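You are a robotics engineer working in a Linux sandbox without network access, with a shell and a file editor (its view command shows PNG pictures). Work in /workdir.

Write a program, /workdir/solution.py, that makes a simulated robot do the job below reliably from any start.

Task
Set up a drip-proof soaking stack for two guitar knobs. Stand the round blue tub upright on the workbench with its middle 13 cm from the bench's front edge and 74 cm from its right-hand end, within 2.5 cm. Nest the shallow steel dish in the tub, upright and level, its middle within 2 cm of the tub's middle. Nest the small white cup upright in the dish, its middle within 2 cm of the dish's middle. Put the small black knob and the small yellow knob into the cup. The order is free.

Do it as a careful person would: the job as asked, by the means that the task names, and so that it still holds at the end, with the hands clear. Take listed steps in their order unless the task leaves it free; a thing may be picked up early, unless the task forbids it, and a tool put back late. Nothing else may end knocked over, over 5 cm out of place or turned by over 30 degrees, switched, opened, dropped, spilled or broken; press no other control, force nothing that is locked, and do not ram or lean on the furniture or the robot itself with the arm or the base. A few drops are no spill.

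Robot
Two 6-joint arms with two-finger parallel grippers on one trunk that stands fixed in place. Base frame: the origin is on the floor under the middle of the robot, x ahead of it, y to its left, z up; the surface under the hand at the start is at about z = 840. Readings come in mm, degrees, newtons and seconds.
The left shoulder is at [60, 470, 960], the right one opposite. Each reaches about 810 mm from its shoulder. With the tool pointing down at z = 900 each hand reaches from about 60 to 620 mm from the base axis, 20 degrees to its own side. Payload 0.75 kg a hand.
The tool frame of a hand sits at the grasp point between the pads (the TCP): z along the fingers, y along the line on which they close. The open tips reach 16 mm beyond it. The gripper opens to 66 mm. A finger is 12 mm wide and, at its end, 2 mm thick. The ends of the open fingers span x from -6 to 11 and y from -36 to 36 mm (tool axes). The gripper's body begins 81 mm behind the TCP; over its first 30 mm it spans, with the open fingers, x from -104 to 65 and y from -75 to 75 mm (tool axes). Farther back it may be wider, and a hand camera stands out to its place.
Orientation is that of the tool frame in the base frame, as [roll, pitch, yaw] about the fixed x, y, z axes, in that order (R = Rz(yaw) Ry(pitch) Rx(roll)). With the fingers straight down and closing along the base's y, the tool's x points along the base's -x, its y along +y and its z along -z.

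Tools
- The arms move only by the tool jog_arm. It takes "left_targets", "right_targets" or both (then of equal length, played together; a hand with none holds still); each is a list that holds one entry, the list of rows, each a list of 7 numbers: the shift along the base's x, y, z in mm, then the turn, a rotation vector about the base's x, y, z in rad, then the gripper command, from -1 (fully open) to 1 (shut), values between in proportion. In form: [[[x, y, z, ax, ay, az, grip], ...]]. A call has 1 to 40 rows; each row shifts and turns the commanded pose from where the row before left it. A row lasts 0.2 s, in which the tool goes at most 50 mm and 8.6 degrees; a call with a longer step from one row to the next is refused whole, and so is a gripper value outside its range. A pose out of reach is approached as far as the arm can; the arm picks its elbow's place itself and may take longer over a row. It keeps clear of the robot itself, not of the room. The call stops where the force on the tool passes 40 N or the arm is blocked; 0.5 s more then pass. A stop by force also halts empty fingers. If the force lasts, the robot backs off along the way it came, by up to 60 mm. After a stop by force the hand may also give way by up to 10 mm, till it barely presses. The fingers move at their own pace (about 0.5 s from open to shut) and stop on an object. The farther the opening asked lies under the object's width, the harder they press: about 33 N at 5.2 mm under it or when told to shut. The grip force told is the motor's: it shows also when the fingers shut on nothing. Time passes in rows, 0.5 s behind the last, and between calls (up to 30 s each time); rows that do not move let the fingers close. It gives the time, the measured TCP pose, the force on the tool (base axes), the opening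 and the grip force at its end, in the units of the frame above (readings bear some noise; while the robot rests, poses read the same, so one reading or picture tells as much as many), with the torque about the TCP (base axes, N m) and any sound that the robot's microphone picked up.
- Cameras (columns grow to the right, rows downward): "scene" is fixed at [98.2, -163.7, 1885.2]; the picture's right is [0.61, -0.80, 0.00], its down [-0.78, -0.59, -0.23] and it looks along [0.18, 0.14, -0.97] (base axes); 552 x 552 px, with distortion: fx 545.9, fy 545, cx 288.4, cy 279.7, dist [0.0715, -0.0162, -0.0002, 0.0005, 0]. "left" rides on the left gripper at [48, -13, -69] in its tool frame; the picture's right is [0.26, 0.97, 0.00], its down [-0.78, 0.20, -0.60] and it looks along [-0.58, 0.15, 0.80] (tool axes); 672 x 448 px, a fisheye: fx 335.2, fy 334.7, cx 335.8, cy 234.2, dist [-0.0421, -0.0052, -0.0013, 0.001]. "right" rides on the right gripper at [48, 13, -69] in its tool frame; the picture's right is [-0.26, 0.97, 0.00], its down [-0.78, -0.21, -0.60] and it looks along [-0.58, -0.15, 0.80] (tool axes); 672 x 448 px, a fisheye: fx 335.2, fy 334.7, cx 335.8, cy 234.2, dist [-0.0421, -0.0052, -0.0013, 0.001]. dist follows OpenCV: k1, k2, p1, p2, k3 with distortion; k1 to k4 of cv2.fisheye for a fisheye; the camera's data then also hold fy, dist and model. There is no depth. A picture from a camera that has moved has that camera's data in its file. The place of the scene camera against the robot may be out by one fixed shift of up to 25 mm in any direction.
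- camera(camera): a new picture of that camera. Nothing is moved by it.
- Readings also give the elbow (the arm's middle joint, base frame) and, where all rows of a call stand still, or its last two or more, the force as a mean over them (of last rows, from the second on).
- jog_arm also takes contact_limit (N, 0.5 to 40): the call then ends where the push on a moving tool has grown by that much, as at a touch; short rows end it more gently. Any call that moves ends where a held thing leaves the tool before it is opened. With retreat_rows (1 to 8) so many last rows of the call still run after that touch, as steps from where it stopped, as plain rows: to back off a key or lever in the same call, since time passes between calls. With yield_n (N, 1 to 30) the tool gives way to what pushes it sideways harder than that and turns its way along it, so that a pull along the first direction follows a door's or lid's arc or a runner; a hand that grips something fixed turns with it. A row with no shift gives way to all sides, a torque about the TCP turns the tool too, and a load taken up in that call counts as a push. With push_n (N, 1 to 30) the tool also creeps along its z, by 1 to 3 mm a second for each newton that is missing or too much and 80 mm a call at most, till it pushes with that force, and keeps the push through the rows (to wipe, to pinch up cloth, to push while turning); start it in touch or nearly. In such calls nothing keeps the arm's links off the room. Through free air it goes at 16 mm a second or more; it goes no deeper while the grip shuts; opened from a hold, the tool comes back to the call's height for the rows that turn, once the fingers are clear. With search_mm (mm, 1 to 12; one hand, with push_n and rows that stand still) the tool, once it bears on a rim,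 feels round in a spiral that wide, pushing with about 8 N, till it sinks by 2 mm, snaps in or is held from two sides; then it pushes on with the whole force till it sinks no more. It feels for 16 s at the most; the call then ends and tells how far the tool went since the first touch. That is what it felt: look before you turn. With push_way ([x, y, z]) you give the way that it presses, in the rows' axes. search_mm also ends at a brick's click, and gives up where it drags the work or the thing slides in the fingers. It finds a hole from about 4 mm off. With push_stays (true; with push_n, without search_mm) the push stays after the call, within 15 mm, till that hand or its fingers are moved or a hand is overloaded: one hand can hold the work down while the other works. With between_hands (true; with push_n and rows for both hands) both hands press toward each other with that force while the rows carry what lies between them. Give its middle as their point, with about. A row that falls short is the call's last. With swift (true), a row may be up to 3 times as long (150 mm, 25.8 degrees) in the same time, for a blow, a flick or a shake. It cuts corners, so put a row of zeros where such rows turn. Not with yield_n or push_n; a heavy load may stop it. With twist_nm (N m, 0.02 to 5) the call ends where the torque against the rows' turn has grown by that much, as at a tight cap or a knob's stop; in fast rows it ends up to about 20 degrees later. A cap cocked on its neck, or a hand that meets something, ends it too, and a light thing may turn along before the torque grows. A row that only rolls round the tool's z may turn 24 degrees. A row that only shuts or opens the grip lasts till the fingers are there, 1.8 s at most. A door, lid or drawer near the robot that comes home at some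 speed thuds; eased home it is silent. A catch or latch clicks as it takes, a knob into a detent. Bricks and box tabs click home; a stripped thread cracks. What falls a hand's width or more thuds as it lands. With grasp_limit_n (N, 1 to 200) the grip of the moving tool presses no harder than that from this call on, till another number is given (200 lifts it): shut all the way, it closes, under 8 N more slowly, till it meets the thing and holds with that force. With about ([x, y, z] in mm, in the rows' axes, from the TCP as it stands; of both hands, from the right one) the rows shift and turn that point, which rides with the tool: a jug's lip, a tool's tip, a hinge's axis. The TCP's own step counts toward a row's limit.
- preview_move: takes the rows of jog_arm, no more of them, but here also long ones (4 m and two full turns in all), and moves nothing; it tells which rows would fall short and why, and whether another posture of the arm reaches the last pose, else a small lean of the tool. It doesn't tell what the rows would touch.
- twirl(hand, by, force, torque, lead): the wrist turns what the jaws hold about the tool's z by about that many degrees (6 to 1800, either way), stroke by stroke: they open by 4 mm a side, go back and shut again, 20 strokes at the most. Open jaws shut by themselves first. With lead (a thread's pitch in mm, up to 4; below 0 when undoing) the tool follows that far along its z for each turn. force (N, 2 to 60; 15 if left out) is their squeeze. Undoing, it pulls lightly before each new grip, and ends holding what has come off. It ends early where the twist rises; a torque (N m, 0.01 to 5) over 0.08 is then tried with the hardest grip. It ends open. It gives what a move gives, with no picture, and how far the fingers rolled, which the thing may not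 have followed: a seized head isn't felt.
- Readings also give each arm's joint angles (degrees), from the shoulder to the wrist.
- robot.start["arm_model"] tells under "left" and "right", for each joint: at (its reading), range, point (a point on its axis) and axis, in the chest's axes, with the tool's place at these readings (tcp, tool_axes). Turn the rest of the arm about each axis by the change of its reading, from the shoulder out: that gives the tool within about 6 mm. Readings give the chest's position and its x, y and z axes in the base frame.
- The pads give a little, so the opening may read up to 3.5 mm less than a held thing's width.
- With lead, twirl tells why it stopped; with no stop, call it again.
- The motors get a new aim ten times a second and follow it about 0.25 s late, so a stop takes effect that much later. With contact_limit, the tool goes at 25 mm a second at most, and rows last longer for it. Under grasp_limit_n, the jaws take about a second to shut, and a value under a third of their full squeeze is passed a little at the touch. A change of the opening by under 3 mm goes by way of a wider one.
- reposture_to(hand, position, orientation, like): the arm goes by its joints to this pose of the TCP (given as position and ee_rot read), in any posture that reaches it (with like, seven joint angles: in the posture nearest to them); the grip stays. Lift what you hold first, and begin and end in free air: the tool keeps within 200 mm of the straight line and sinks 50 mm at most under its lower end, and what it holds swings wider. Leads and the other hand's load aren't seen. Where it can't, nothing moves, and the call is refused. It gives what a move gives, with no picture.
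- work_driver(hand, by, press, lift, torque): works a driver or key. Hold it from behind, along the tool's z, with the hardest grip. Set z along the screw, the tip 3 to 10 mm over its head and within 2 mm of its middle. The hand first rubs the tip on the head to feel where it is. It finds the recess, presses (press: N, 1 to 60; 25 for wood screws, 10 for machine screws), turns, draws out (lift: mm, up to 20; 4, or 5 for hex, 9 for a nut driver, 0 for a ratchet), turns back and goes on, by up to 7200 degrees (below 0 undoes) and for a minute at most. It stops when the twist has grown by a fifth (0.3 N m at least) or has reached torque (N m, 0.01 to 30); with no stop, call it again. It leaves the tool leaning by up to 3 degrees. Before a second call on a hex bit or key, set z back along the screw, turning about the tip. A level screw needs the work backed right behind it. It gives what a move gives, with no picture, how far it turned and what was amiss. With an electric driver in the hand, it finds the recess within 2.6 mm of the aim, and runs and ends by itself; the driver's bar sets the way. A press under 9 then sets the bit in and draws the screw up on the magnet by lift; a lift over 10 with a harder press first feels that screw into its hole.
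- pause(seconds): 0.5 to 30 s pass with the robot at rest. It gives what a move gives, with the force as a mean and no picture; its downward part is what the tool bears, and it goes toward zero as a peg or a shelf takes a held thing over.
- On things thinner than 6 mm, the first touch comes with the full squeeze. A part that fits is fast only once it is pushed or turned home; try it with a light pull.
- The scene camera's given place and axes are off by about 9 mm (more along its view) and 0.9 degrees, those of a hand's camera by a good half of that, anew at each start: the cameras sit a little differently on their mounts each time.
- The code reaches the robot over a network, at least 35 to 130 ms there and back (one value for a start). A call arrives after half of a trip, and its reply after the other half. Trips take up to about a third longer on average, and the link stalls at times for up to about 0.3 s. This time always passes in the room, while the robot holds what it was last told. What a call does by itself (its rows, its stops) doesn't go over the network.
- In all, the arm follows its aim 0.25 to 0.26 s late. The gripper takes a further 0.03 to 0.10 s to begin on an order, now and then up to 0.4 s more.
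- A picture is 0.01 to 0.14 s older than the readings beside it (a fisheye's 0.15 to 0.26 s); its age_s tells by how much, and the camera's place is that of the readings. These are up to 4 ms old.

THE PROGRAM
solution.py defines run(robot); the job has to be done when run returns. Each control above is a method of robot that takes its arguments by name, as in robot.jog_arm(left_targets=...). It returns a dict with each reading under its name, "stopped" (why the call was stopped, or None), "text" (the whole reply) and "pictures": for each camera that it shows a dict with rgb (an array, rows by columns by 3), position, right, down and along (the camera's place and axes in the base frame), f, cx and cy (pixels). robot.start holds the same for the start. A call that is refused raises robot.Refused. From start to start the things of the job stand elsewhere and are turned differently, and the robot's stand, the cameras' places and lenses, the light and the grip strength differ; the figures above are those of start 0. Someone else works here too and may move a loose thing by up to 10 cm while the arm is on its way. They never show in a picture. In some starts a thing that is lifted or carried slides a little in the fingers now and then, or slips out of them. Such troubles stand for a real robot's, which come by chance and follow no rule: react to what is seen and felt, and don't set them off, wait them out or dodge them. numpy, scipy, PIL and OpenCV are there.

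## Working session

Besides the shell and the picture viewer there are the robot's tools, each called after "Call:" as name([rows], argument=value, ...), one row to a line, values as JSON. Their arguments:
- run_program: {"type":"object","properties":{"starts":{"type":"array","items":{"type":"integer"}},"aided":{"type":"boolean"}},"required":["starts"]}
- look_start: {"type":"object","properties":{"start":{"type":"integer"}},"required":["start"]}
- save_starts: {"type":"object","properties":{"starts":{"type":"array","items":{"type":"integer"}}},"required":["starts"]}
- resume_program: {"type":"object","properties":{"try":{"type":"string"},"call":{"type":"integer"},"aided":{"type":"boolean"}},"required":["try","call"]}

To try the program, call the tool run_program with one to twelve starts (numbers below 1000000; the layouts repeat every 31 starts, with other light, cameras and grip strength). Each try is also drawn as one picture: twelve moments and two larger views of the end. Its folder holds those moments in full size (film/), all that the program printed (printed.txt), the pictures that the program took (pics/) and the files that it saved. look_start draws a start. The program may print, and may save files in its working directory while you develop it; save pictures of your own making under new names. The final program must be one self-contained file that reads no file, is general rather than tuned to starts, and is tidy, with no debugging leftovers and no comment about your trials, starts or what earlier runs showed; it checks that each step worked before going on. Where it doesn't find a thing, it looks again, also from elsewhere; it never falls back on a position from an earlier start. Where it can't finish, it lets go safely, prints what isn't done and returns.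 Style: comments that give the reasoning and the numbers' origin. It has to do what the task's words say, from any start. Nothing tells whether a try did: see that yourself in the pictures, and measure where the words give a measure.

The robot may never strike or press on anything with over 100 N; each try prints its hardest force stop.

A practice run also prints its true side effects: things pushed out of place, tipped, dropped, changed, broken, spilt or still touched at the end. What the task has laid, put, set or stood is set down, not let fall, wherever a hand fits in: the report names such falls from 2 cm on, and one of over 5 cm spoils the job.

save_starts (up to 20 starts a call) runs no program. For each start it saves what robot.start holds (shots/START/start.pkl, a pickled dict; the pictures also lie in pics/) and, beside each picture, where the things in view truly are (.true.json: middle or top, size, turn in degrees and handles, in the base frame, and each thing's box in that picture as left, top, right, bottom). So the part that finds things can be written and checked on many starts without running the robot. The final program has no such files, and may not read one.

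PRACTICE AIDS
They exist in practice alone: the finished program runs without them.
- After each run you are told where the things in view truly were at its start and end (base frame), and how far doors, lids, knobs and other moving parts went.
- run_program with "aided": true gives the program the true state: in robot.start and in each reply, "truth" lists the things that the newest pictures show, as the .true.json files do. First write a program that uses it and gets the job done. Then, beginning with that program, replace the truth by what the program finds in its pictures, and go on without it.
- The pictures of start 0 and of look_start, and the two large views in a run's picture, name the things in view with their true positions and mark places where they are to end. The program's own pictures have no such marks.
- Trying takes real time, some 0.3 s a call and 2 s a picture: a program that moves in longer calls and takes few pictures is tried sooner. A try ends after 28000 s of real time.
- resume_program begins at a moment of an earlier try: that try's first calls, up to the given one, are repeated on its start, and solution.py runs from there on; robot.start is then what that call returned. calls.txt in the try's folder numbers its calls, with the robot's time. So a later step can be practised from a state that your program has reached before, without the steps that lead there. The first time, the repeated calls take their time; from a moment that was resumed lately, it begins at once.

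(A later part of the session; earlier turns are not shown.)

```bash
cd /workdir && cat src/b_view.py src/c_find.py
```

```text
def finger_outline(gap, depth):
    """Corners of both fingers `depth` behind their tips, as [finger, depth, corner, xyz].

    The numbers are a finger's taper as the hand cameras show it, from the point between
    the tips, in tool axes. Corner 0 lies outside toward the camera, 2 inside away from it.
    """
    depth = np.asarray(depth, float)
    near, far = 4.86 + 0.204 * depth, -4.88 - 0.353 * depth
    outer, inner = gap / 2 + 2.15 + 0.423 * depth, gap / 2 - 0.06 + 0.096 * depth
    corners = [(near, outer), (near, inner), (far, inner), (far, outer)]
    one = np.stack([np.stack([x, y, -depth], -1) for x, y in corners], -2)
    return np.stack([one, one * [1, -1, 1]])


class Camera:
    """A hand's fisheye camera: its lens, its place against the fingertips, the wood's colour."""

    def __init__(self, arm):
        self.arm = arm
        picture = arm.robot.start["pictures"][arm.name]
        self.shape = picture["rgb"].shape[:2]
        self.focal = np.array([picture["f"], picture["fy"]])
        self.middle = np.array([picture["cx"], picture["cy"]])
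        self.bend = np.r_[1.0, picture["dist"]]
        tips, tool = arm.pose()
        axes = np.array([picture["right"], picture["down"], picture["along"]]).T
        self.axes = Rotation.from_matrix(tool.T @ axes).as_matrix()
        self.place = (picture["position"] - tips) @ tool
        self.wood = np.ones(3)

    def pixels(self, rays):
        """Where rays in the camera's axes fall in the picture."""
        off_axis = np.hypot(rays[..., 0], rays[..., 1]) + 1e-9
        angle = np.minimum(np.arctan2(off_axis, rays[..., 2]), 1.5)
        radius = angle * np.polynomial.polynomial.polyval(angle ** 2, self.bend)
        return rays[..., :2] * (radius / off_axis)[..., None] * self.focal + self.middle

    def hand_pixels(self, points, shift=0.0):
        return self.pixels((points - self.place - shift) @ self.axes)

    def clear_pixels(self, gap, held=None):
        """1 where a picture shows the room; 0 outside the lens's circle, on the fingers, and
        on what they hold, given as points in the hand's axes."""
        rows, columns = self.shape
        clear = np.zeros(self.shape, np.float32)
        cv2.circle(clear, (columns // 2, rows // 2), columns // 2 - 12, 1, -1)
        if held is not None:
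            cv2.fillConvexPoly(clear, cv2.convexHull(self.hand_pixels(held).astype(np.int32)), 0)
        for finger in finger_outline(gap, np.arange(0, 81, 5)):
            # From 40 mm behind its tip a finger widens into its foot.
            foot = np.clip(-finger[..., 2:] - 40, 0, 20)
            side = np.sign(finger[0, 0, 1])
            finger = finger + foot * [[0.3, 0.7 * side, 0], [0.3, 0, 0], [0, 0, 0], [0, 0, 0]]
            corners = np.round(self.hand_pixels(finger)).astype(np.int32)
            for part in zip(corners[:-1], corners[1:]):
                cv2.fillConvexPoly(clear, cv2.convexHull(np.vstack(part)), 0)
        return cv2.erode(clear, np.ones((9, 9), np.uint8))

    def find_fingertips(self, views):
        """Correct the camera's place so that the open fingers' edges fall where they are seen."""
        # The dark fingers stay put while the room changes: the brightest value bares them.
        light = np.log(np.max([view.picture[..., 0] for view in views], 0).astype(np.float32) + 15)
        light = cv2.GaussianBlur(light, (0, 0), 1.0)
        outline = finger_outline(OPEN_GAP, [0, 2, 28])
        points, normals = [], []
        for finger in outline:
            inside = self.hand_pixels(finger[1:].mean((0, 1)))
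            for a, b in (finger[1:, 0], finger[1:, 2], finger[0, 1:3]):
                along = a + np.linspace(0.15, 0.85, 8)[:, None] * (b - a)
                run = unit(np.gradient(self.hand_pixels(along), axis=0))
                normal = run[:, ::-1] * [1, -1]
                points.append(along)
                normals.append(normal * np.sign(((self.hand_pixels(along) - inside) * normal).sum()))
        points, normals = np.vstack(points), np.vstack(normals)
        grid = np.stack(np.meshgrid(*[np.arange(-16, 16.1, 1.25)] * 3), -1).reshape(-1, 1, 3)
        trial = self.hand_pixels(points, grid)
        step = look_up(light, trial + 3 * normals) - look_up(light, trial - 3 * normals)
        shift = grid[np.minimum(step, 0.8).mean(1).argmax(), 0]
        light = np.exp(light)
        for reach in (5, 2.5):
            offsets = np.arange(-reach, reach + 0.1, 0.25)[:, None]
            spokes = self.hand_pixels(points, shift)[:, None] + offsets * normals[:, None]
            step = (look_up(light, spokes + normals[:, None])
                    - look_up(light, spokes - normals[:, None]))
            edges = spokes[np.arange(len(points)), step.argmax(1)]
            shift = least_squares(
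                lambda trial: ((self.hand_pixels(points, trial) - edges) * normals).sum(1),
                shift, loss="cauchy").x
        self.place = self.place + shift

    def find_wood(self, views):
        """Take the bench's colour in this camera's light from what lies under the hand."""
        samples = []
        for view in views:
            colours, seen = view.colours(plane_grid(view.position, BENCH_Z, 200, 8))
            samples.append(colours[seen] * self.wood)
        samples = np.vstack(samples)
        warmth = samples[:, 0] - samples[:, 2]
        self.wood = np.median(samples[warmth > 0.6 * np.percentile(warmth, 80)], 0)


def look_up(image, pixels):
    """The image's values at these pixels, interpolated; 0 outside it."""
    pixels = np.asarray(pixels, np.float32)
    rows = pixels.reshape(-1, pixels.shape[-2], 2)
    values = cv2.remap(image, rows[..., 0], rows[..., 1], cv2.INTER_LINEAR)
    return values.reshape(pixels.shape[:-1] + image.shape[2:])


def plane_grid(middle, z, half, step):
    """A square of points on a level plane; x runs along its first axis, y along the second."""
    offsets = np.arange(-half, half + step / 2, step)
    x, y = np.meshgrid(middle[0] + offsets, middle[1] + offsets, indexing="ij")
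    return np.stack([x, y, np.full_like(x, z)], -1)


def tint(colours):
    """Blue against red, in colours relative to the wood's: wood 0, grey 0.25, blue 0.7."""
    return (colours[..., 2] - colours[..., 0]) / (colours[..., 2] + colours[..., 0] + 0.1)


class View:
    """One picture, with the best present idea of where its camera was."""

    # What the arm's model leaves unexplained in a single picture: mm and radians.
    SPREAD = np.array([0.4] * 3 + [0.002] * 3)

    def __init__(self, camera, picture, held=None):
        self.camera, self.arm, self.picture = camera, camera.arm, picture["rgb"]
        self.joints, self.gap = self.arm.joints, self.arm.gap
        self.held = held  # points of what the hand holds, in the hand's axes
        self.errors = np.zeros(6)
        self.mask()
        self.update()

    def mask(self):
        self.clear = self.camera.clear_pixels(self.gap, self.held)

    def update(self):
        tips, self.tool, slopes = self.arm.model(self.joints)
        self.tips = tips + self.errors[:3]
        self.tool = turn(self.errors[3:]) @ self.tool
        mount = self.tool @ turn(self.arm.errors[18:])
        self.position = self.tips + mount @ self.camera.place + self.tool @ self.arm.errors[15:18]
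        self.axes = mount @ self.camera.axes
        # How the camera shifts, and turns about the tips, with the arm's errors and its own.
        self.slopes = np.hstack([slopes, np.kron(np.eye(2), self.tool), np.eye(6)])

    def rays(self, points):
        return unit((points - self.position) @ self.axes)

    def colours(self, points, blur=0.0):
        """The colours at these points relative to the wood's, and which of them are in view."""
        pixels = self.camera.pixels(self.rays(points))
        image = (self.picture / self.camera.wood).astype(np.float32)
        if blur > 0.5:
            image = cv2.GaussianBlur(image, (0, 0), blur)
        return look_up(image, pixels), look_up(self.clear, pixels) > 0.99

    def pixel_size(self, point):
        """The mm that one pixel spans at this point."""
        return np.linalg.norm(point - self.position, axis=-1) / self.camera.focal[0]

    def cast(self, points, z):
        """Where the lines of sight to these points cross the level z."""
        sights = points - self.position
        return self.position + sights * ((z - self.position[2]) / sights[..., 2:])

    def shows(self, thing):
        """Whether most of the thing's rim ought to be in plain view."""
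        top = thing.spot.where + thing.height * UP
        seen = look_up(self.clear, self.camera.pixels(self.rays(circle(top, thing.rim + 5))))
        return seen.mean() > 0.8 and distance(top, self.position) < self.position[2] - top[2]


class Thing:
    """A thing of the job: its shape as measured from pictures, and where it has been seen."""

    def __init__(self, name, rim, foot, height, floor=0.0):
        self.name = name
        self.rim, self.foot = rim, foot  # outer radii at the top and at the bottom
        self.height, self.floor = height, floor  # of its top and its inner floor over its foot
        self.is_knob = not floor
        self.spot = None  # where it is believed to be
        self.lost_at = None  # where it was last, if that is not known
        self.last_hold = None  # the arm, grip and turn that set it down
        self.tries = 8  # left for handling it; a search in vain costs 4

    def radius(self, height):
        return self.foot + (self.rim - self.foot) * np.clip(height / self.height, 0, 1)


class Sighting:
    """Rays to points of an outline in one view.

    Each ray should meet its level at `radius` from the thing's middle: measured along its
    own normal where one is given (a line or a point), else radially (a ring).
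    """

    def __init__(self, view, points, radius, where, quality, normals=None):
        self.view, self.rays, self.levels = view, view.rays(points), points[:, 2]
        self.radius, self.where, self.quality, self.normals = radius, where, quality, normals
        across = unit((points - where)[:, :2]) if normals is None else normals
        # Besides each point's own noise of a pixel, the whole outline may seem shifted by
        # half a pixel, and wider or narrower by 0.8 mm.
        pixel = view.pixel_size(points) ** 2 / np.maximum(view.position[2] - self.levels, 30) * 335
        noise = np.diag(pixel ** 2) + (0.3 ** 2 + (0.5 * pixel.mean()) ** 2) * across @ across.T
        if len(points) > 2:
            noise += 0.8 ** 2
        self.whiten = np.linalg.inv(np.linalg.cholesky(noise))

    def misses(self, spot):
        """The misses in mm, with their slopes by the view's pose and by the spot's values."""
        view = self.view
        rays = self.rays @ view.axes.T
        points = view.position + rays * ((self.levels - view.position[2]) / rays[:, 2])[:, None]
        offsets = points[:, :2] - spot[:2]
        if self.normals is None:
            normals = unit(offsets)
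        else:
            normals = self.normals @ turn(spot[2] * UP)[:2, :2].T
        by_shift = np.c_[normals, -(normals * rays[:, :2]).sum(1) / rays[:, 2]]
        by_view = np.c_[by_shift, np.cross(points - view.tips, by_shift)]
        by_spot = np.c_[-normals, normals[:, 0] * offsets[:, 1] - normals[:, 1] * offsets[:, 0]]
        return (normals * offsets).sum(1) - self.radius, by_view, by_spot


def ring_scores(view, thing, grid, least_share):
    """For each point of a level grid, how well edges and colour suit the thing's rim there."""
    step = grid[1, 0, 0] - grid[0, 0, 0]
    colours, seen = view.colours(grid, 0.4 * step / view.pixel_size(at_height(view.position, grid[0, 0, 2])))
    seen = cv2.erode(seen.astype(np.float32), np.ones((3, 3), np.uint8))
    colours = np.dstack([0.5 * np.log(colours[..., 1] + 0.2), 2 * tint(colours)])
    along_x, along_y = np.gradient(cv2.GaussianBlur(colours, (0, 0), 0.8), axis=(0, 1))
    # An edge counts by its direction alone, either way round, once it is plainly there.
    strength = (along_x ** 2 + along_y ** 2).sum(2) + 0.03 ** 2
    cosine = (along_x ** 2 - along_y ** 2).sum(2) / strength * seen
    sine = 2 * (along_x * along_y).sum(2) / strength * seen
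    radius = thing.rim / step
    x, y = np.mgrid[-int(radius) - 3:int(radius) + 4, -int(radius) - 3:int(radius) + 4]
    ring = np.exp(-0.5 * ((np.hypot(x, y) - radius + 0.3) / 0.7) ** 2)
    ring /= ring.sum()
    inside = 1.0 * (np.hypot(x, y) < 0.9 * radius)

    def spread(image, kernel):
        return cv2.filter2D(image.astype(np.float32), -1, kernel, borderType=cv2.BORDER_CONSTANT)

    angle = 2 * np.arctan2(y, x)
    score = spread(cosine, ring * np.cos(angle)) + spread(sine, ring * np.sin(angle))
    score /= np.maximum(spread(seen, ring), least_share)
    low, high = (0.45, 1.0) if thing.name == "tub" else (0.07, 0.5)
    if thing.name == "tub":
        inside *= np.hypot(x, y) > 0.75 * radius  # the middle may hold the dish
    suits = seen * (colours[..., 1] > 2 * low) * (colours[..., 1] < 2 * high)
    return score * np.minimum(spread(suits, inside) / (spread(seen, inside) + 1) / 0.6, 1)


def trace_ring(view, middle, radius, reach, axes=np.eye(3)):
    """Edge points near a ring that lies in the first two of `axes`, and their share of its length."""
    angles = np.linspace(0, 2 * np.pi, 72, endpoint=False)
    outward = heading(angles) @ axes.T
    pixel = view.pixel_size(middle)
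    offsets = np.arange(-reach - pixel, reach + pixel, pixel / 3)
    spokes = middle + (radius + offsets)[:, None] * outward[:, None]
    colours, seen = view.colours(spokes, 0.8)
    colours = np.dstack([0.25 * np.log(colours[..., 1] + 0.2), 2 * tint(colours)])
    steps = np.linalg.norm(colours[:, 6:] - colours[:, :-6], axis=2)
    best = steps.argmax(1)
    seen = seen.all(1)
    good = seen & (steps.max(1) > 0.04) & (best > 0) & (best < steps.shape[1] - 1)
    return spokes[np.arange(len(angles)), best + 3][good], seen.mean()


def find_vessel(view, thing, around, half, z):
    """The best sighting of a round vessel whose foot is at height z, within a square."""
    step = thing.rim / 18
    grid = plane_grid(around, z + thing.height, half + thing.rim + 4 * step, step)
    # Where the vessel is expected, a quarter of its rim will do; elsewhere it takes more.
    scores = ring_scores(view, thing, grid, 0.3 if half < 50 else 0.6)
    rise = view.position[2] - z - thing.height
    scores *= np.linalg.norm((grid - view.position)[..., :2], axis=2) < 1.3 * rise
    scores *= np.abs(grid - around)[..., :2].max(2) <= half
    if scores.max() < 0.42:
        return []
    middle, radius = grid[np.unravel_index(scores.argmax(), scores.shape)], thing.rim
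    pixel = view.pixel_size(middle)
    for reach in (1.5 * step + pixel, 1.0 + 1.5 * pixel):
        points, share = trace_ring(view, middle, radius, reach)
        if len(points) < 15:
            return []
        fit = least_squares(
            lambda ring: np.r_[np.linalg.norm(points[:, :2] - ring[:2], axis=1) - ring[2],
                               (ring[2] - thing.rim) / 3],
            np.r_[middle[:2], radius], loss="cauchy", f_scale=0.3 + 0.5 * pixel)
        middle, radius = np.r_[fit.x[:2], middle[2]], fit.x[2]
    points = points[np.abs(fit.fun[:-1]) < 0.6 + pixel]
    quality = scores.max() * len(points) / 72 / max(share, 0.1)
    info = (scores.max(), len(points) / 72 / max(share, 0.1), share, radius / thing.rim)
    if len(points) < 15 or quality < 0.42 or abs(radius - thing.rim) > 0.5 + 0.06 * thing.rim:
        DEBUG('reject', thing.name, middle, np.round(info, 2).tolist())
        return []
    sighting = Sighting(view, points[::1 + len(points) // 25], thing.rim, at_height(middle, z), quality)
    sighting.info = info
    return [sighting]


def knob_body(thing, colours, ground=np.ones(3), strict=1.0):
    """Where colours are those of a knob's plastic, against a ground of the given colour."""
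    if thing.name == "black knob":
        return colours.max(-1) < 0.5 / strict * ground.max()
    return (tint(colours) < min(tint(ground), 0) - 0.18 * strict) & (colours[..., 0] > 0.15)


def measure_knob(view, thing, near, z):
    """A sighting of the knob whose body shows at `near`, if its patch has a knob's size."""
    step = 0.5
    grid = plane_grid(near, z + 0.45 * thing.height, 30, step)
    colours, seen = view.colours(grid)
    if seen.mean() < 0.5:
        return None
    ground = np.median(colours[seen], 0)
    # Seen at a slant, the round patch of 23.5 mm is drawn out by the knob's height.
    slant = np.linalg.norm((near - view.position)[:2]) / (view.position - near)[2]
    due = np.array([23.5, 23.5 + 9 * slant * min(slant, 1) ** 0.5])
    cap = np.abs(tint(colours) - tint(ground) - 0.5) < 0.42
    closing = cv2.getStructuringElement(cv2.MORPH_ELLIPSE, (7, 7))
    # Shadows or glare next to the knob may join its patch: then try stricter limits.
    for strict, with_cap in ((1.0, True), (1.5, True), (1.0, False), (1.5, False)):
        body = knob_body(thing, colours, ground, strict) & seen
        patch = cv2.morphologyEx((body | cap & with_cap).astype(np.uint8), cv2.MORPH_CLOSE, closing)
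        _, labels = cv2.connectedComponents(patch | ~seen)
        central = labels[30:-30, 30:-30][body[30:-30, 30:-30]]
        if not len(central):
            continue
        patch = labels == np.bincount(central).argmax()
        hull = cv2.convexHull(cv2.findNonZero(patch.astype(np.uint8)))
        moments = cv2.moments(hull)
        misfit = np.abs(np.log((np.sort(cv2.minAreaRect(hull)[1]) + 1) * step / due)).max()
        roundness = 4 * np.pi * moments["m00"] / max(cv2.arcLength(hull, True), 1) ** 2
        filled = patch.sum() / max(moments["m00"], 1)
        if misfit < 0.2 and roundness > 0.88 and filled > (0.8 if with_cap else 0.45) and (
                seen[patch].all() and body[patch].sum() * step ** 2 > 100):
            middle = grid[0, 0] + step / moments["m00"] * np.array([moments["m01"], moments["m10"], 0])
            sighting = Sighting(view, np.array([middle, middle]), 0.0, at_height(middle, z),
                                1 - misfit - 0.3 * (not with_cap), np.eye(2))
            sighting.info = (misfit, roundness, filled, body[patch].sum() * step ** 2, slant, strict, with_cap)
            return sighting
    return None


def find_knob(view, thing, around, half, z):
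    """Sightings of what looks like this knob, within a square."""
    step = 1.0
    grid = plane_grid(around, z + 0.45 * thing.height, half + 15, step)
    colours, seen = view.colours(grid)
    seen &= np.linalg.norm((grid - view.position)[..., :2], axis=2) < 1.1 * (view.position[2] - z)
    body = (knob_body(thing, colours, strict=1.5) & seen).astype(np.uint8)
    body = cv2.morphologyEx(body, cv2.MORPH_CLOSE, np.ones((5, 5), np.uint8))
    _, _, boxes, _ = cv2.connectedComponentsWithStats(body)
    found = [measure_knob(view, thing, grid[top + height // 2, left + width // 2], z)
             for left, top, width, height, area in boxes[1:]
             if area > 40 and max(width, height) < 45]
    return [sighting for sighting in found if sighting]


def knob_in_cup(view, knob, cup):
    """Whether the knob's colour shows through the cup's mouth, against the cup's grey wall."""
    foot = cup.spot.where
    grid = plane_grid(foot, foot[2] + cup.floor + knob.height, cup.foot, 0.5)
    colours, seen = view.colours(grid)
    mouth = view.cast(grid, foot[2] + cup.height)
    seen &= (distance(mouth, foot) < cup.rim - 3) & (distance(grid, foot) < cup.foot)
    wall, wall_seen = view.colours(circle(foot + (cup.height - 12) * UP, cup.rim - 4))
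    if not seen.any() or not wall_seen.any():
        return False
    wall = np.median(wall[wall_seen], 0)
    if knob.name == "black knob":
        # The wall's shadow is as dark, but covers half of the floor at most.
        body, least = colours.max(-1) < 0.38 * wall.max(), 11
    else:
        body, least = (tint(colours) < tint(wall) - 0.28) & (colours[..., 0] > 0.15), 5
    # The plastic shows as a ring round the metal cap: count the sixteenths that hold some.
    x, y, _ = (grid - foot)[body & seen].T
    sectors = np.histogram(np.arctan2(y, x), 16, (-np.pi, np.pi))[0]
    DEBUG('   in cup', knob.name, (sectors > 8).sum(), 'area', len(x) / 4, 'of', seen.sum() * 0.25)
    return (sectors > 8).sum() >= least


def find_edge(view, inward):
    """The bench's edge that has the wood on its side `inward`: a long step from cold to warm."""
    rise = view.position[2] - BENCH_Z
    step = rise / 150
    grid = plane_grid(view.position, BENCH_Z, 1.3 * rise, step)
    if inward[1]:
        grid = grid.transpose(1, 0, 2)
    colours, seen = view.colours(grid)
    # The floor is far darker than the wood; walls and metal are greyer.
    wood = cv2.GaussianBlur(np.float32((colours[..., 0] > 0.58) & (tint(colours) < 0.1)), (0, 0), 1)
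    # Coming from outside, the edge is where wood first goes on for 12 mm after 30 mm of none.
    band = int(30 / step)
    summed = np.cumsum(wood * seen, 0)
    counted = np.cumsum(seen, 0)
    rows = np.arange(band, len(grid) // 2)
    short = int(12 / step)
    found = ((summed[rows - 2] < 4) & (counted[rows + short] - counted[rows - band] == band + short)
             & (summed[rows + short] - summed[rows] > 0.75 * short) & (wood[rows] > 0.3))
    columns = np.flatnonzero(found.any(0))
    if len(columns) * step < 80:
        return None
    rows = rows[found.argmax(0)[columns]]
    # Place each point to a fraction of a step, where the brightness rises fastest.
    slope = np.gradient(cv2.GaussianBlur(colours[..., 0].astype(np.float32), (0, 0), 1), axis=0)
    near = rows + np.arange(-3, 4)[:, None]
    weights = np.maximum(slope[near, columns], 0) ** 3 + 1e-9
    rows = (near * weights).sum(0) / weights.sum(0)
    points = grid[0, columns] + (rows * step)[:, None] * inward
    across, along = points @ inward, points @ np.cross(UP, inward)
    agree = np.zeros(len(points), bool)
    for skew in np.radians(np.arange(-10, 10.1, 0.2)):
        level = across - skew * along
        close = np.abs(level[:, None] - level[::4]) < 0.8 * step
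        if close.sum(0).max() > agree.sum():
            agree = close[:, close.sum(0).argmax()]
    if agree.sum() * step < 80:
        return None
    points = points[agree]
    points = points[np.linspace(0, len(points) - 1, 14).astype(int)][1:-1]
    sighting = Sighting(view, points, 0.0, points.mean(0), agree.sum() * step,
                        np.tile(inward[:2], (len(points), 1)))
    sighting.info = (agree.mean(), agree.sum() * step)
    return sighting
```

```bash
cd /workdir && cat src/d_map.py src/e_grip.py dev/logger.py dev/res.py; ls runs; ls dev
```

```text
class Spot:
    """One stay of a thing in one place (or the bench's corner), with its sightings there."""

    def __init__(self, where, turn_spread=1e-4):
        self.values = np.array([where[0], where[1], 0.0])  # x, y and turn
        self.spread = np.array([1e3, 1e3, turn_spread])
        self.z = where[2]
        self.sightings = []

    @property
    def where(self):
        return at_height(self.values, self.z)


def adjust(arms, spots, rounds=3):
    """Fit the arms' errors, each view's pose and all places to all sightings at once."""
    views = list({sighting.view: 0 for spot in spots for sighting in spot.sightings})
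    blocks = ([(arm, arm.errors, Arm.SPREAD) for arm in arms]
              + [(view, view.errors, View.SPREAD) for view in views]
              + [(spot, spot.values, spot.spread) for spot in spots])
    ends = np.cumsum([len(values) for _, values, _ in blocks])
    index = {owner: np.arange(end - len(values), end)
             for (owner, values, _), end in zip(blocks, ends)}
    for _ in range(rounds):
        normal, pull = np.zeros((ends[-1], ends[-1])), np.zeros(ends[-1])

        def add(columns, slopes, misses):
            normal[np.ix_(columns, columns)] += slopes.T @ slopes
            pull[columns] -= slopes.T @ misses

        for owner, values, spread in blocks:
            add(index[owner], np.diag(1 / spread), values / spread * (spread < 1e3))
        for arm in arms:
            # The tips lie within some millimetres of their readings, which ties the map to the base.
            for view in [view for view in views if view.arm is arm][:6:2]:
                _, _, tcp, tool = arm.chain(view.joints)
                add(index[arm], view.slopes[:3, :len(Arm.SPREAD)] / 7,
                    (view.tips - tcp - tool @ TIP) / 7)
        for spot in spots:
            for sighting in spot.sightings:
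                view = sighting.view
                misses, by_view, by_spot = (sighting.whiten @ part
                                            for part in sighting.misses(spot.values))
                # A sighting that disagrees with the rest counts for less.
                weight = 1 / np.sqrt(1 + misses @ misses / 25)
                add(np.r_[index[view.arm], index[view], index[spot]],
                    weight * np.c_[by_view @ view.slopes, by_spot], weight * misses)
        change = np.linalg.solve(normal, pull)
        for owner, values, _ in blocks:
            values += change[index[owner]]
        for view in views:
            view.update()


KNOB_GRIP_HEIGHT = 5.5


def hand_points(gap):
    """Points over the fingers, the camera and the body's near face, in the hand's axes."""
    fingers = finger_outline(gap, np.arange(0, 76, 4))
    fingers = np.concatenate([fingers, (fingers + np.roll(fingers, 1, 2)) / 2], 2)
    body = np.mgrid[-107:63:8j, -75:75:7j, -97:-97:1j].reshape(3, -1).T
    camera = np.mgrid[30:70:3j, -35:35:4j, -72:-72:1j].reshape(3, -1).T
    return np.vstack([fingers.reshape(-1, 3), body, camera])


class Grip:
    """A way to hold a round thing: the tips' offset from its foot and the hand's axes.

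    Both may be turned about the vertical at will, at picking up and again at setting down.
    """

    def __init__(self, offset, axes, open_gap, free_gap, force, sag=0.0):
        self.offset, self.axes = np.array(offset, float), axes
        self.open_gap, self.free_gap, self.force = open_gap, free_gap, force
        self.sag = sag  # how far the thing tips away from the hand once it hangs

    def pose(self, foot, angle):
        about = turn(angle * UP)
        return foot + about @ self.offset, about @ self.axes


class Hold:
    """A thing in a hand, and where it was taken from."""

    def __init__(self, arm, thing, grip, origin, angle):
        self.arm, self.thing, self.grip, self.origin, self.angle = arm, thing, grip, origin, angle
        self.put_backs = 0

    def outline(self, margin):
        """Points round the thing, in the hand's axes."""
        thing, grip = self.thing, self.grip
        points = np.vstack([circle(-margin * UP, thing.foot + margin),
                            circle((thing.height + margin) * UP, thing.rim + margin)])
        return (points - grip.offset) @ turn([0, grip.sag, 0]).T @ grip.axes

    def firm(self):
        """Whether the fingers' gap still tells of the thing; even a wall keeps them 2 mm apart."""
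        return self.arm.gap > (30 if self.thing.name == "cup" else 8 if self.thing.is_knob else 0.9)


def grips(thing):
    """Ways to hold a thing, the better ones first."""
    if thing.is_knob:
        # By its upper half, so that it hangs low in the cup.
        return [Grip([0, 0, KNOB_GRIP_HEIGHT], hand_axes(0.0, np.radians(lean)), 44, 25.5, 15)
                for lean in (0, 15, 30)]
    if thing.name == "cup":
        # Across its outside, above the dish's rim and above its own centre of weight.
        return [Grip([28 * np.tan(np.radians(lean)) / 3, 0, 28], hand_axes(0.0, np.radians(lean)),
                     OPEN_GAP, OPEN_GAP, 15) for lean in (8, 17, 26)]
    # The wide vessels are pinched by the wall, with the camera to either side. The fingers
    # lean with the tub's wall; in the tub there is no room to lean as far as the dish's.
    wall = np.arctan2(thing.rim - thing.foot, thing.height)
    if thing.name == "tub":
        lean, height, gaps = wall, thing.height - 30, (40, 30)
    else:
        lean, height, gaps = np.radians(10), thing.height - 13, (26, 16)
    radius = thing.radius(height) + (thing.height - height) * (np.tan(wall) - np.tan(lean)) / 2
    return [Grip([1.0 - radius, 0, height], hand_axes(side * np.pi / 2, lean, 0.0), *gaps, 200,
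                 wall - lean) for side in (1, -1)]


# ---------------------------------------------------------------- development wrapper
import pickle as _pickle, traceback as _tb, time as _time
_lines = []; _robot = [None]
def DEBUG(*w): _lines.append('%3d ' % (len(_robot[0].log) - 1) + ' '.join(str(x) for x in w))
class _Log:
    def __init__(s, robot):
        s._r = robot; s.start = robot.start; s.Refused = robot.Refused; s.log = [('start', {}, robot.start)]
    def __getattr__(s, name):
        def call(**k):
            r = getattr(s._r, name)(**k); s.log.append((name, k, r))
            if r.get('stopped'): DEBUG('[stopped: %s]' % r['stopped'])
            return r
        return call
_run = run
def run(robot):
    np.set_printoptions(precision=1, suppress=True, linewidth=200)
    r = _robot[0] = _Log(robot)
    try: _run(r)
    except Exception: DEBUG(_tb.format_exc()); print(_tb.format_exc()[-600:])
    finally:
        _pickle.dump(r.log, open('log.pkl', 'wb')); open('debug.txt', 'w').write('\n'.join(_lines) + '\n')
        print('cpu %.0f s' % _time.process_time())
import sys,pickle,numpy as np,glob,re
for run in sys.argv[1:]:
    log=pickle.load(open(run+'/log.pkl','rb')); T={}
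    for n,k,r in log:
        ks=[t for t in r.get('truth',[]) if t['name']=='spare knob']
        for t in r.get('truth',[]): T[t['name']]=t
    d=open(run+'/debug.txt').read()
    out=run.split('/')[-1]+' calls %d '%len(log)
    if T:
        c=lambda n: np.array(T[n].get('centre',T[n].get('top'))[:2])
        out+='tub %s dish %s cup %s '%(c('plastic tub')-c('workbench front edge'),c('steel parts dish')-c('plastic tub'),c('dosing cup')-c('steel parts dish'))
    print(out,'steps',' '.join(x[:3] for x in re.findall(r'step (.*)',d)))
    for l in d.split('\n'):
        if re.search('STOPPED|stopped|locate|Error',l): print('     ',l[:170])
003_start0
004_start0
004_start2
004_start9
005_start0
006_start3
006_start6
007_start1
007_start10
007_start12
007_start17
007_start21
007_start26
007_start4
007_start7
008_start1
009_start0
009_start10
009_start11
009_start2
009_start5
009_start8
010_start10
010_start12
010_start13
010_start14
010_start2
010_start3
010_start4
010_start6
010_start7
010_start9
011_start10
011_start12
011_start13
011_start14
011_start15
011_start16
011_start3
011_start6
011_start7
011_start9
012_start16
012_start17
012_start18
012_start8
anchor.py
build.sh
cache
calls.py
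crop.py
exp2.py
exp3.py
exp4.py
explib.py
fing.py
fric.py
geom.py
gt.py
gt0.pkl
kin.py
kin2.py
lag.npy
lag.pkl
lagfit.py
lagfit2.py
lagfit3.py
lagv.py
logger.py
m1.png
m2.png
master.pkl
mont.py
off.py
pics.py
prof.py
prof2.py
r1.txt
r2.txt
r9.txt
reg.py
rep.py
res.py
summ.py
summ2.py
t1.py
t10.py
t2.py
t3.py
t4.py
t5.py
t6.py
t7.py
t8.py
t9.py
tile.py
```

```bash
cd /workdir && python3 dev/res.py runs/012_* && grep -v "see \|reject" runs/012_start16/debug.txt | cut -c1-170 | head -120
```

```text
012_start16 calls 165 tub [-9. -4.] dish [ 3. -4.] cup [1. 0.]  steps tub tub bla yel dis cup
012_start17 calls 167 tub [-7. -5.] dish [-3. -2.] cup [0. 2.]  steps tub tub tub bla yel dis cup
       40 STOPPED the cup has been moved
012_start18 calls 159 tub [ 1. -8.] dish [-3.  1.] cup [2. 1.]  steps tub tub bla yel dis cup
012_start8 calls 176 tub [ 2. -2.] dish [ 0. -3.] cup [0. 0.]  steps tub tub bla yel dis cup
  1       move right 384 inf [ 1.1 -0.3  0.3] first 1.2 W 509
  3       move right 792 inf [-0.  -0.7 -0.7] first 1.0 W 431
  5       move right 199 inf [-0.2  1.1  0.6] first 1.3 W 394
  7       move right 749 inf [ 0.1 -0.5 -1. ] first 1.1 W 443
  9       move right 347 inf [-0.8  2.1  0.1] first 2.2 W 493
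 11       move right 529 inf [0.8 0.4 0.2] first 0.9 W 422
 13       move left 885 inf [ 1.7  1.3 -1.3] first 2.5 W 537
 15       move left 490 inf [-1.1 -0.9 -0.1] first 1.4 W 488
 17       move left 503 inf [0.5 1.  0.3] first 1.2 W 548
 19       move left 401 inf [-1.4 -1.4 -0.1] first 1.9 W 443
 20 survey [323.9 -22.4 840. ] [('tub', (array([271.6, 182.4]), 'lll')), ('dis', (array([ 396.7, -211.6]), 'rrrr')), ('cup', (array([ 230.5, -172.7]), 'rr')), ('bla', (ar
 20 FORCED dish
 20 plan dish [(22.5, 'right', 38), (21.5, 'right', 38)]
 22       move right 1268 inf [ 0.2 -2.   0.4] first 2.0 W 398
 23       move right 32 inf [-0.4  0.2  0.7] first 0.9 W 383
 26       move right 39 2.5 [ 1.6 -1.3  0.9] first 2.2 W 360
 27       move right 26 1.5 [0.4 1.2 0.2] first 1.2 W 356
 27 pick dish miss [0.4 1.2 0.2]
 28 gap 5.7
 29       move right 20 inf [ 0.2 -0.7  0.6] first 1.0 W 362
 30       move right 101 inf [-1.5 -2.1 -3.4] first 4.3 W 407
 31       move right 99 inf [ 1.  -0.5  1.1] first 1.6 W 432
 33       move right 88 2.0 [-0.8  0.5 -0.5] first 2.6 W 394
 35       move right 35 2.5 [0.9 1.3 1.2] first 6.4 W 383
 35 put dish miss [0.9 1.3 1.2]
 37       move right 29 inf [-3.  -4.  -6.2] first 7.9 W 387
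 38       move right 72 inf [ 0.  -0.7 -0.4] first 0.8 W 414
 39       move right 513 inf [-0.   1.6 -0.1] first 1.6 W 532
 40 step tub
 40 plan dish [(22.0, 'right', 71), (21.5, 'right', 51)]
 41       move right 700 inf [-0.1 -0.5  0. ] first 0.5 W 423
 42       move right 31 inf [-0.2  0.   0.8] first 0.8 W 409
 45       move right 38 2.5 [ 0.9 -0.3  0.6] first 1.1 W 392
 46       move right 26 1.5 [0.  0.9 1. ] first 1.4 W 388
 46 pick dish miss [0.  0.9 1. ]
 47 gap 6.4
 48       move right 19 inf [0.8 0.1 2.3] first 2.5 W 394
 49       move right 100 inf [-1.4 -2.7 -4.9] first 5.8 W 437
 50       move right 184 inf [0.2 0.7 0.3] first 0.8 W 397
 51       move right 87 2.0 [ 0.9 -0.   1.5] first 1.7 W 356
 53       move right 37 2.5 [1.1 0.8 0.7] first 4.9 W 344
 53 put dish miss [1.1 0.8 0.7]
 55       move right 33 inf [-1.2 -1.1 -0.1] first 1.6 W 349
 56       move right 66 inf [-0.1 -0.6 -1.1] first 1.2 W 378
 57       move right 516 inf [0.5 0.6 1.1] first 1.4 W 517
 58 step tub
 58 plan tub [(22.5, 'left', -54), (21.5, 'left', -54)]
 60       move left 1166 inf [ 1.5 -0.2 -1.9] first 2.4 W 321
 63       move left 58 2.5 [ 0.3 -1.1  1.9] first 2.3 W 267
 64       move left 45 1.5 [ 0.5  1.3 -0.2] first 1.4 W 251
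 64 pick tub miss [ 0.5  1.3 -0.2]
 65 gap 2.2
 66       move left 21 inf [-1.6  1.2 -1.4] first 2.4 W 262
 67       move right 266 inf [-0.9  1.5  0.2] first 1.7 W 417
 68       move left 16 inf [-0.3 -0.6  0.1] first 0.6 W 271
 69       move left 210 2.5 [0.9 0.7 0.7] first 1.3 W 449
 71       move left 36 2.5 [ 0.4 -1.  -0.2] first 2.6 W 438
 71 put tub miss [ 0.4 -1.  -0.2]
 73       move left 32 inf [ 0.2 -0.8  1.2] first 1.5 W 440
 74       move left 34 inf [ 0.3 -0.5  0.7] first 0.9 W 455
 75       move left 19 inf [-0.3  0.8 -0.5] first 1.0 W 464
 76       move left 553 inf [-0.3 -2.9 -1.6] first 3.3 W 417
 77       move right 417 inf [ 0.9 -1.6  0.2] first 1.8 W 518
 78   new spot tub was [324.4 -24.6 840. ]
 79       move right 142 inf [ 0.6  1.7 -1. ] first 2.1 W 472
 80 step black knob
 80 plan black knob [(21.5, 'right', 66), (21.5, 'right', 26), (20.5, 'right', 26)]
 81       move right 490 inf [-1.9 -1.3  0.5] first 2.4 W 388
 82       move right 54 inf [0.4 0.6 0.8] first 1.1 W 364
 85       move right 33 2.5 [-0.5 -0.5 -1.4] first 1.6 W 337
 86       move right 19 1.5 [-0.5 -1.  -0.2] first 1.1 W 336
 86 pick black knob miss [-0.5 -1.  -0.2]
 87 gap 20.4
 88       move right 20 inf [1.1 1.  0.5] first 1.6 W 342
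 89       move right 71 inf [-1.  -0.8  0.3] first 1.3 W 373
 90       move right 266 inf [ 1.2 -0.8 -0.2] first 1.5 W 366
 92       move right 36 inf [0.2 1.1 0.3] first 1.1 W 341
 93       move right 24 2.0 [-0.1 -0.1  0.8] first 0.8 W 329
 94       move right 25 1.5 [0.5 0.1 0. ] first 0.5 W 318
 94 put black knob miss [0.5 0.1 0. ]
 97       move right 32 inf [-0.4  0.6  1.4] first 1.5 W 325
 98       move right 26 inf [-0.3 -0.6 -0.6] first 0.9 W 339
 99       move right 220 inf [1.1 0.4 1.1] first 1.6 W 464
100    in cup black knob 16 area 324.0 of 1253.25
100 step yellow knob
100 plan yellow knob [(22.5, 'right', 10), (21.5, 'right', 10), (19.2, 'right', 50)]
101       move right 397 inf [-0.2  1.3 -0.6] first 1.4 W 309
102       move right 53 inf [-0.3 -0.5  0.2] first 0.6 W 277
106       move right 25 2.5 [-0.4  0.5 -0.1] first 2.6 W 264
107       move right 19 1.5 [0.3 0.2 0. ] first 0.3 W 256
107 pick yellow knob miss [0.3 0.2 0. ]
108 gap 20.8
109       move right 21 inf [ 0.9  0.2 -0.1] first 0.9 W 264
110       move right 71 inf [-0.4 -0.3 -0.5] first 0.7 W 304
111       move right 284 inf [ 1.  -2.   0.5] first 2.3 W 411
113       move right 52 inf [-0.5  1.   0.9] first 1.4 W 392
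114       move right 24 2.0 [-0.2  0.5  0.6] first 0.8 W 381
115       move right 25 1.5 [ 0.1  0.1 -0.4] first 0.4 W 371
115 put yellow knob miss [ 0.1  0.1 -0.4]
118       move right 33 inf [0.7 0.4 1.7] first 1.9 W 384
119       move right 24 inf [-0.7 -0.2 -0.7] first 1.0 W 398
120       move right 119 inf [1.6 0.2 1.3] first 2.1 W 464
121    in cup yellow knob 14 area 169.0 of 1253.25
121 step dish
121 plan dish [(15.4, 'right', 40), (14.4, 'right', 40)]
122       move right 624 inf [-0.6  0.8 -0.2] first 1.0 W 384
123       move right 31 inf [-0.4 -0.3 -0.1] first 0.5 W 369
127       move right 38 2.5 [-0.3  0.1 -0.4] first 2.6 W 346
128       move right 25 1.5 [0.2 0.  0.2] first 0.3 W 342
128 pick dish miss [0.2 0.  0.2]
129 gap 6.1
130       move right 20 inf [1.6 1.1 1.5] first 2.5 W 348
131       move right 100 inf [-2.2 -2.8 -4. ] first 5.4 W 396
132       move right 144 inf [0.5 0.4 2.1] first 2.2 W 448
134       move right 57 inf [-0.8 -0.4  0.2] first 0.9 W 488
135       move right 83 2.0 [0.8 1.5 1. ] first 1.9 W 456
137       move right 36 2.5 [1.  0.7 0.2] first 6.8 W 446
137 put dish miss [1.  0.7 0.2]
139       move right 35 inf [-0.3 -1.  -1.3] first 1.7 W 449
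140       move right 63 inf [-0.9 -1.4  0.2] first 1.7 W 473
```

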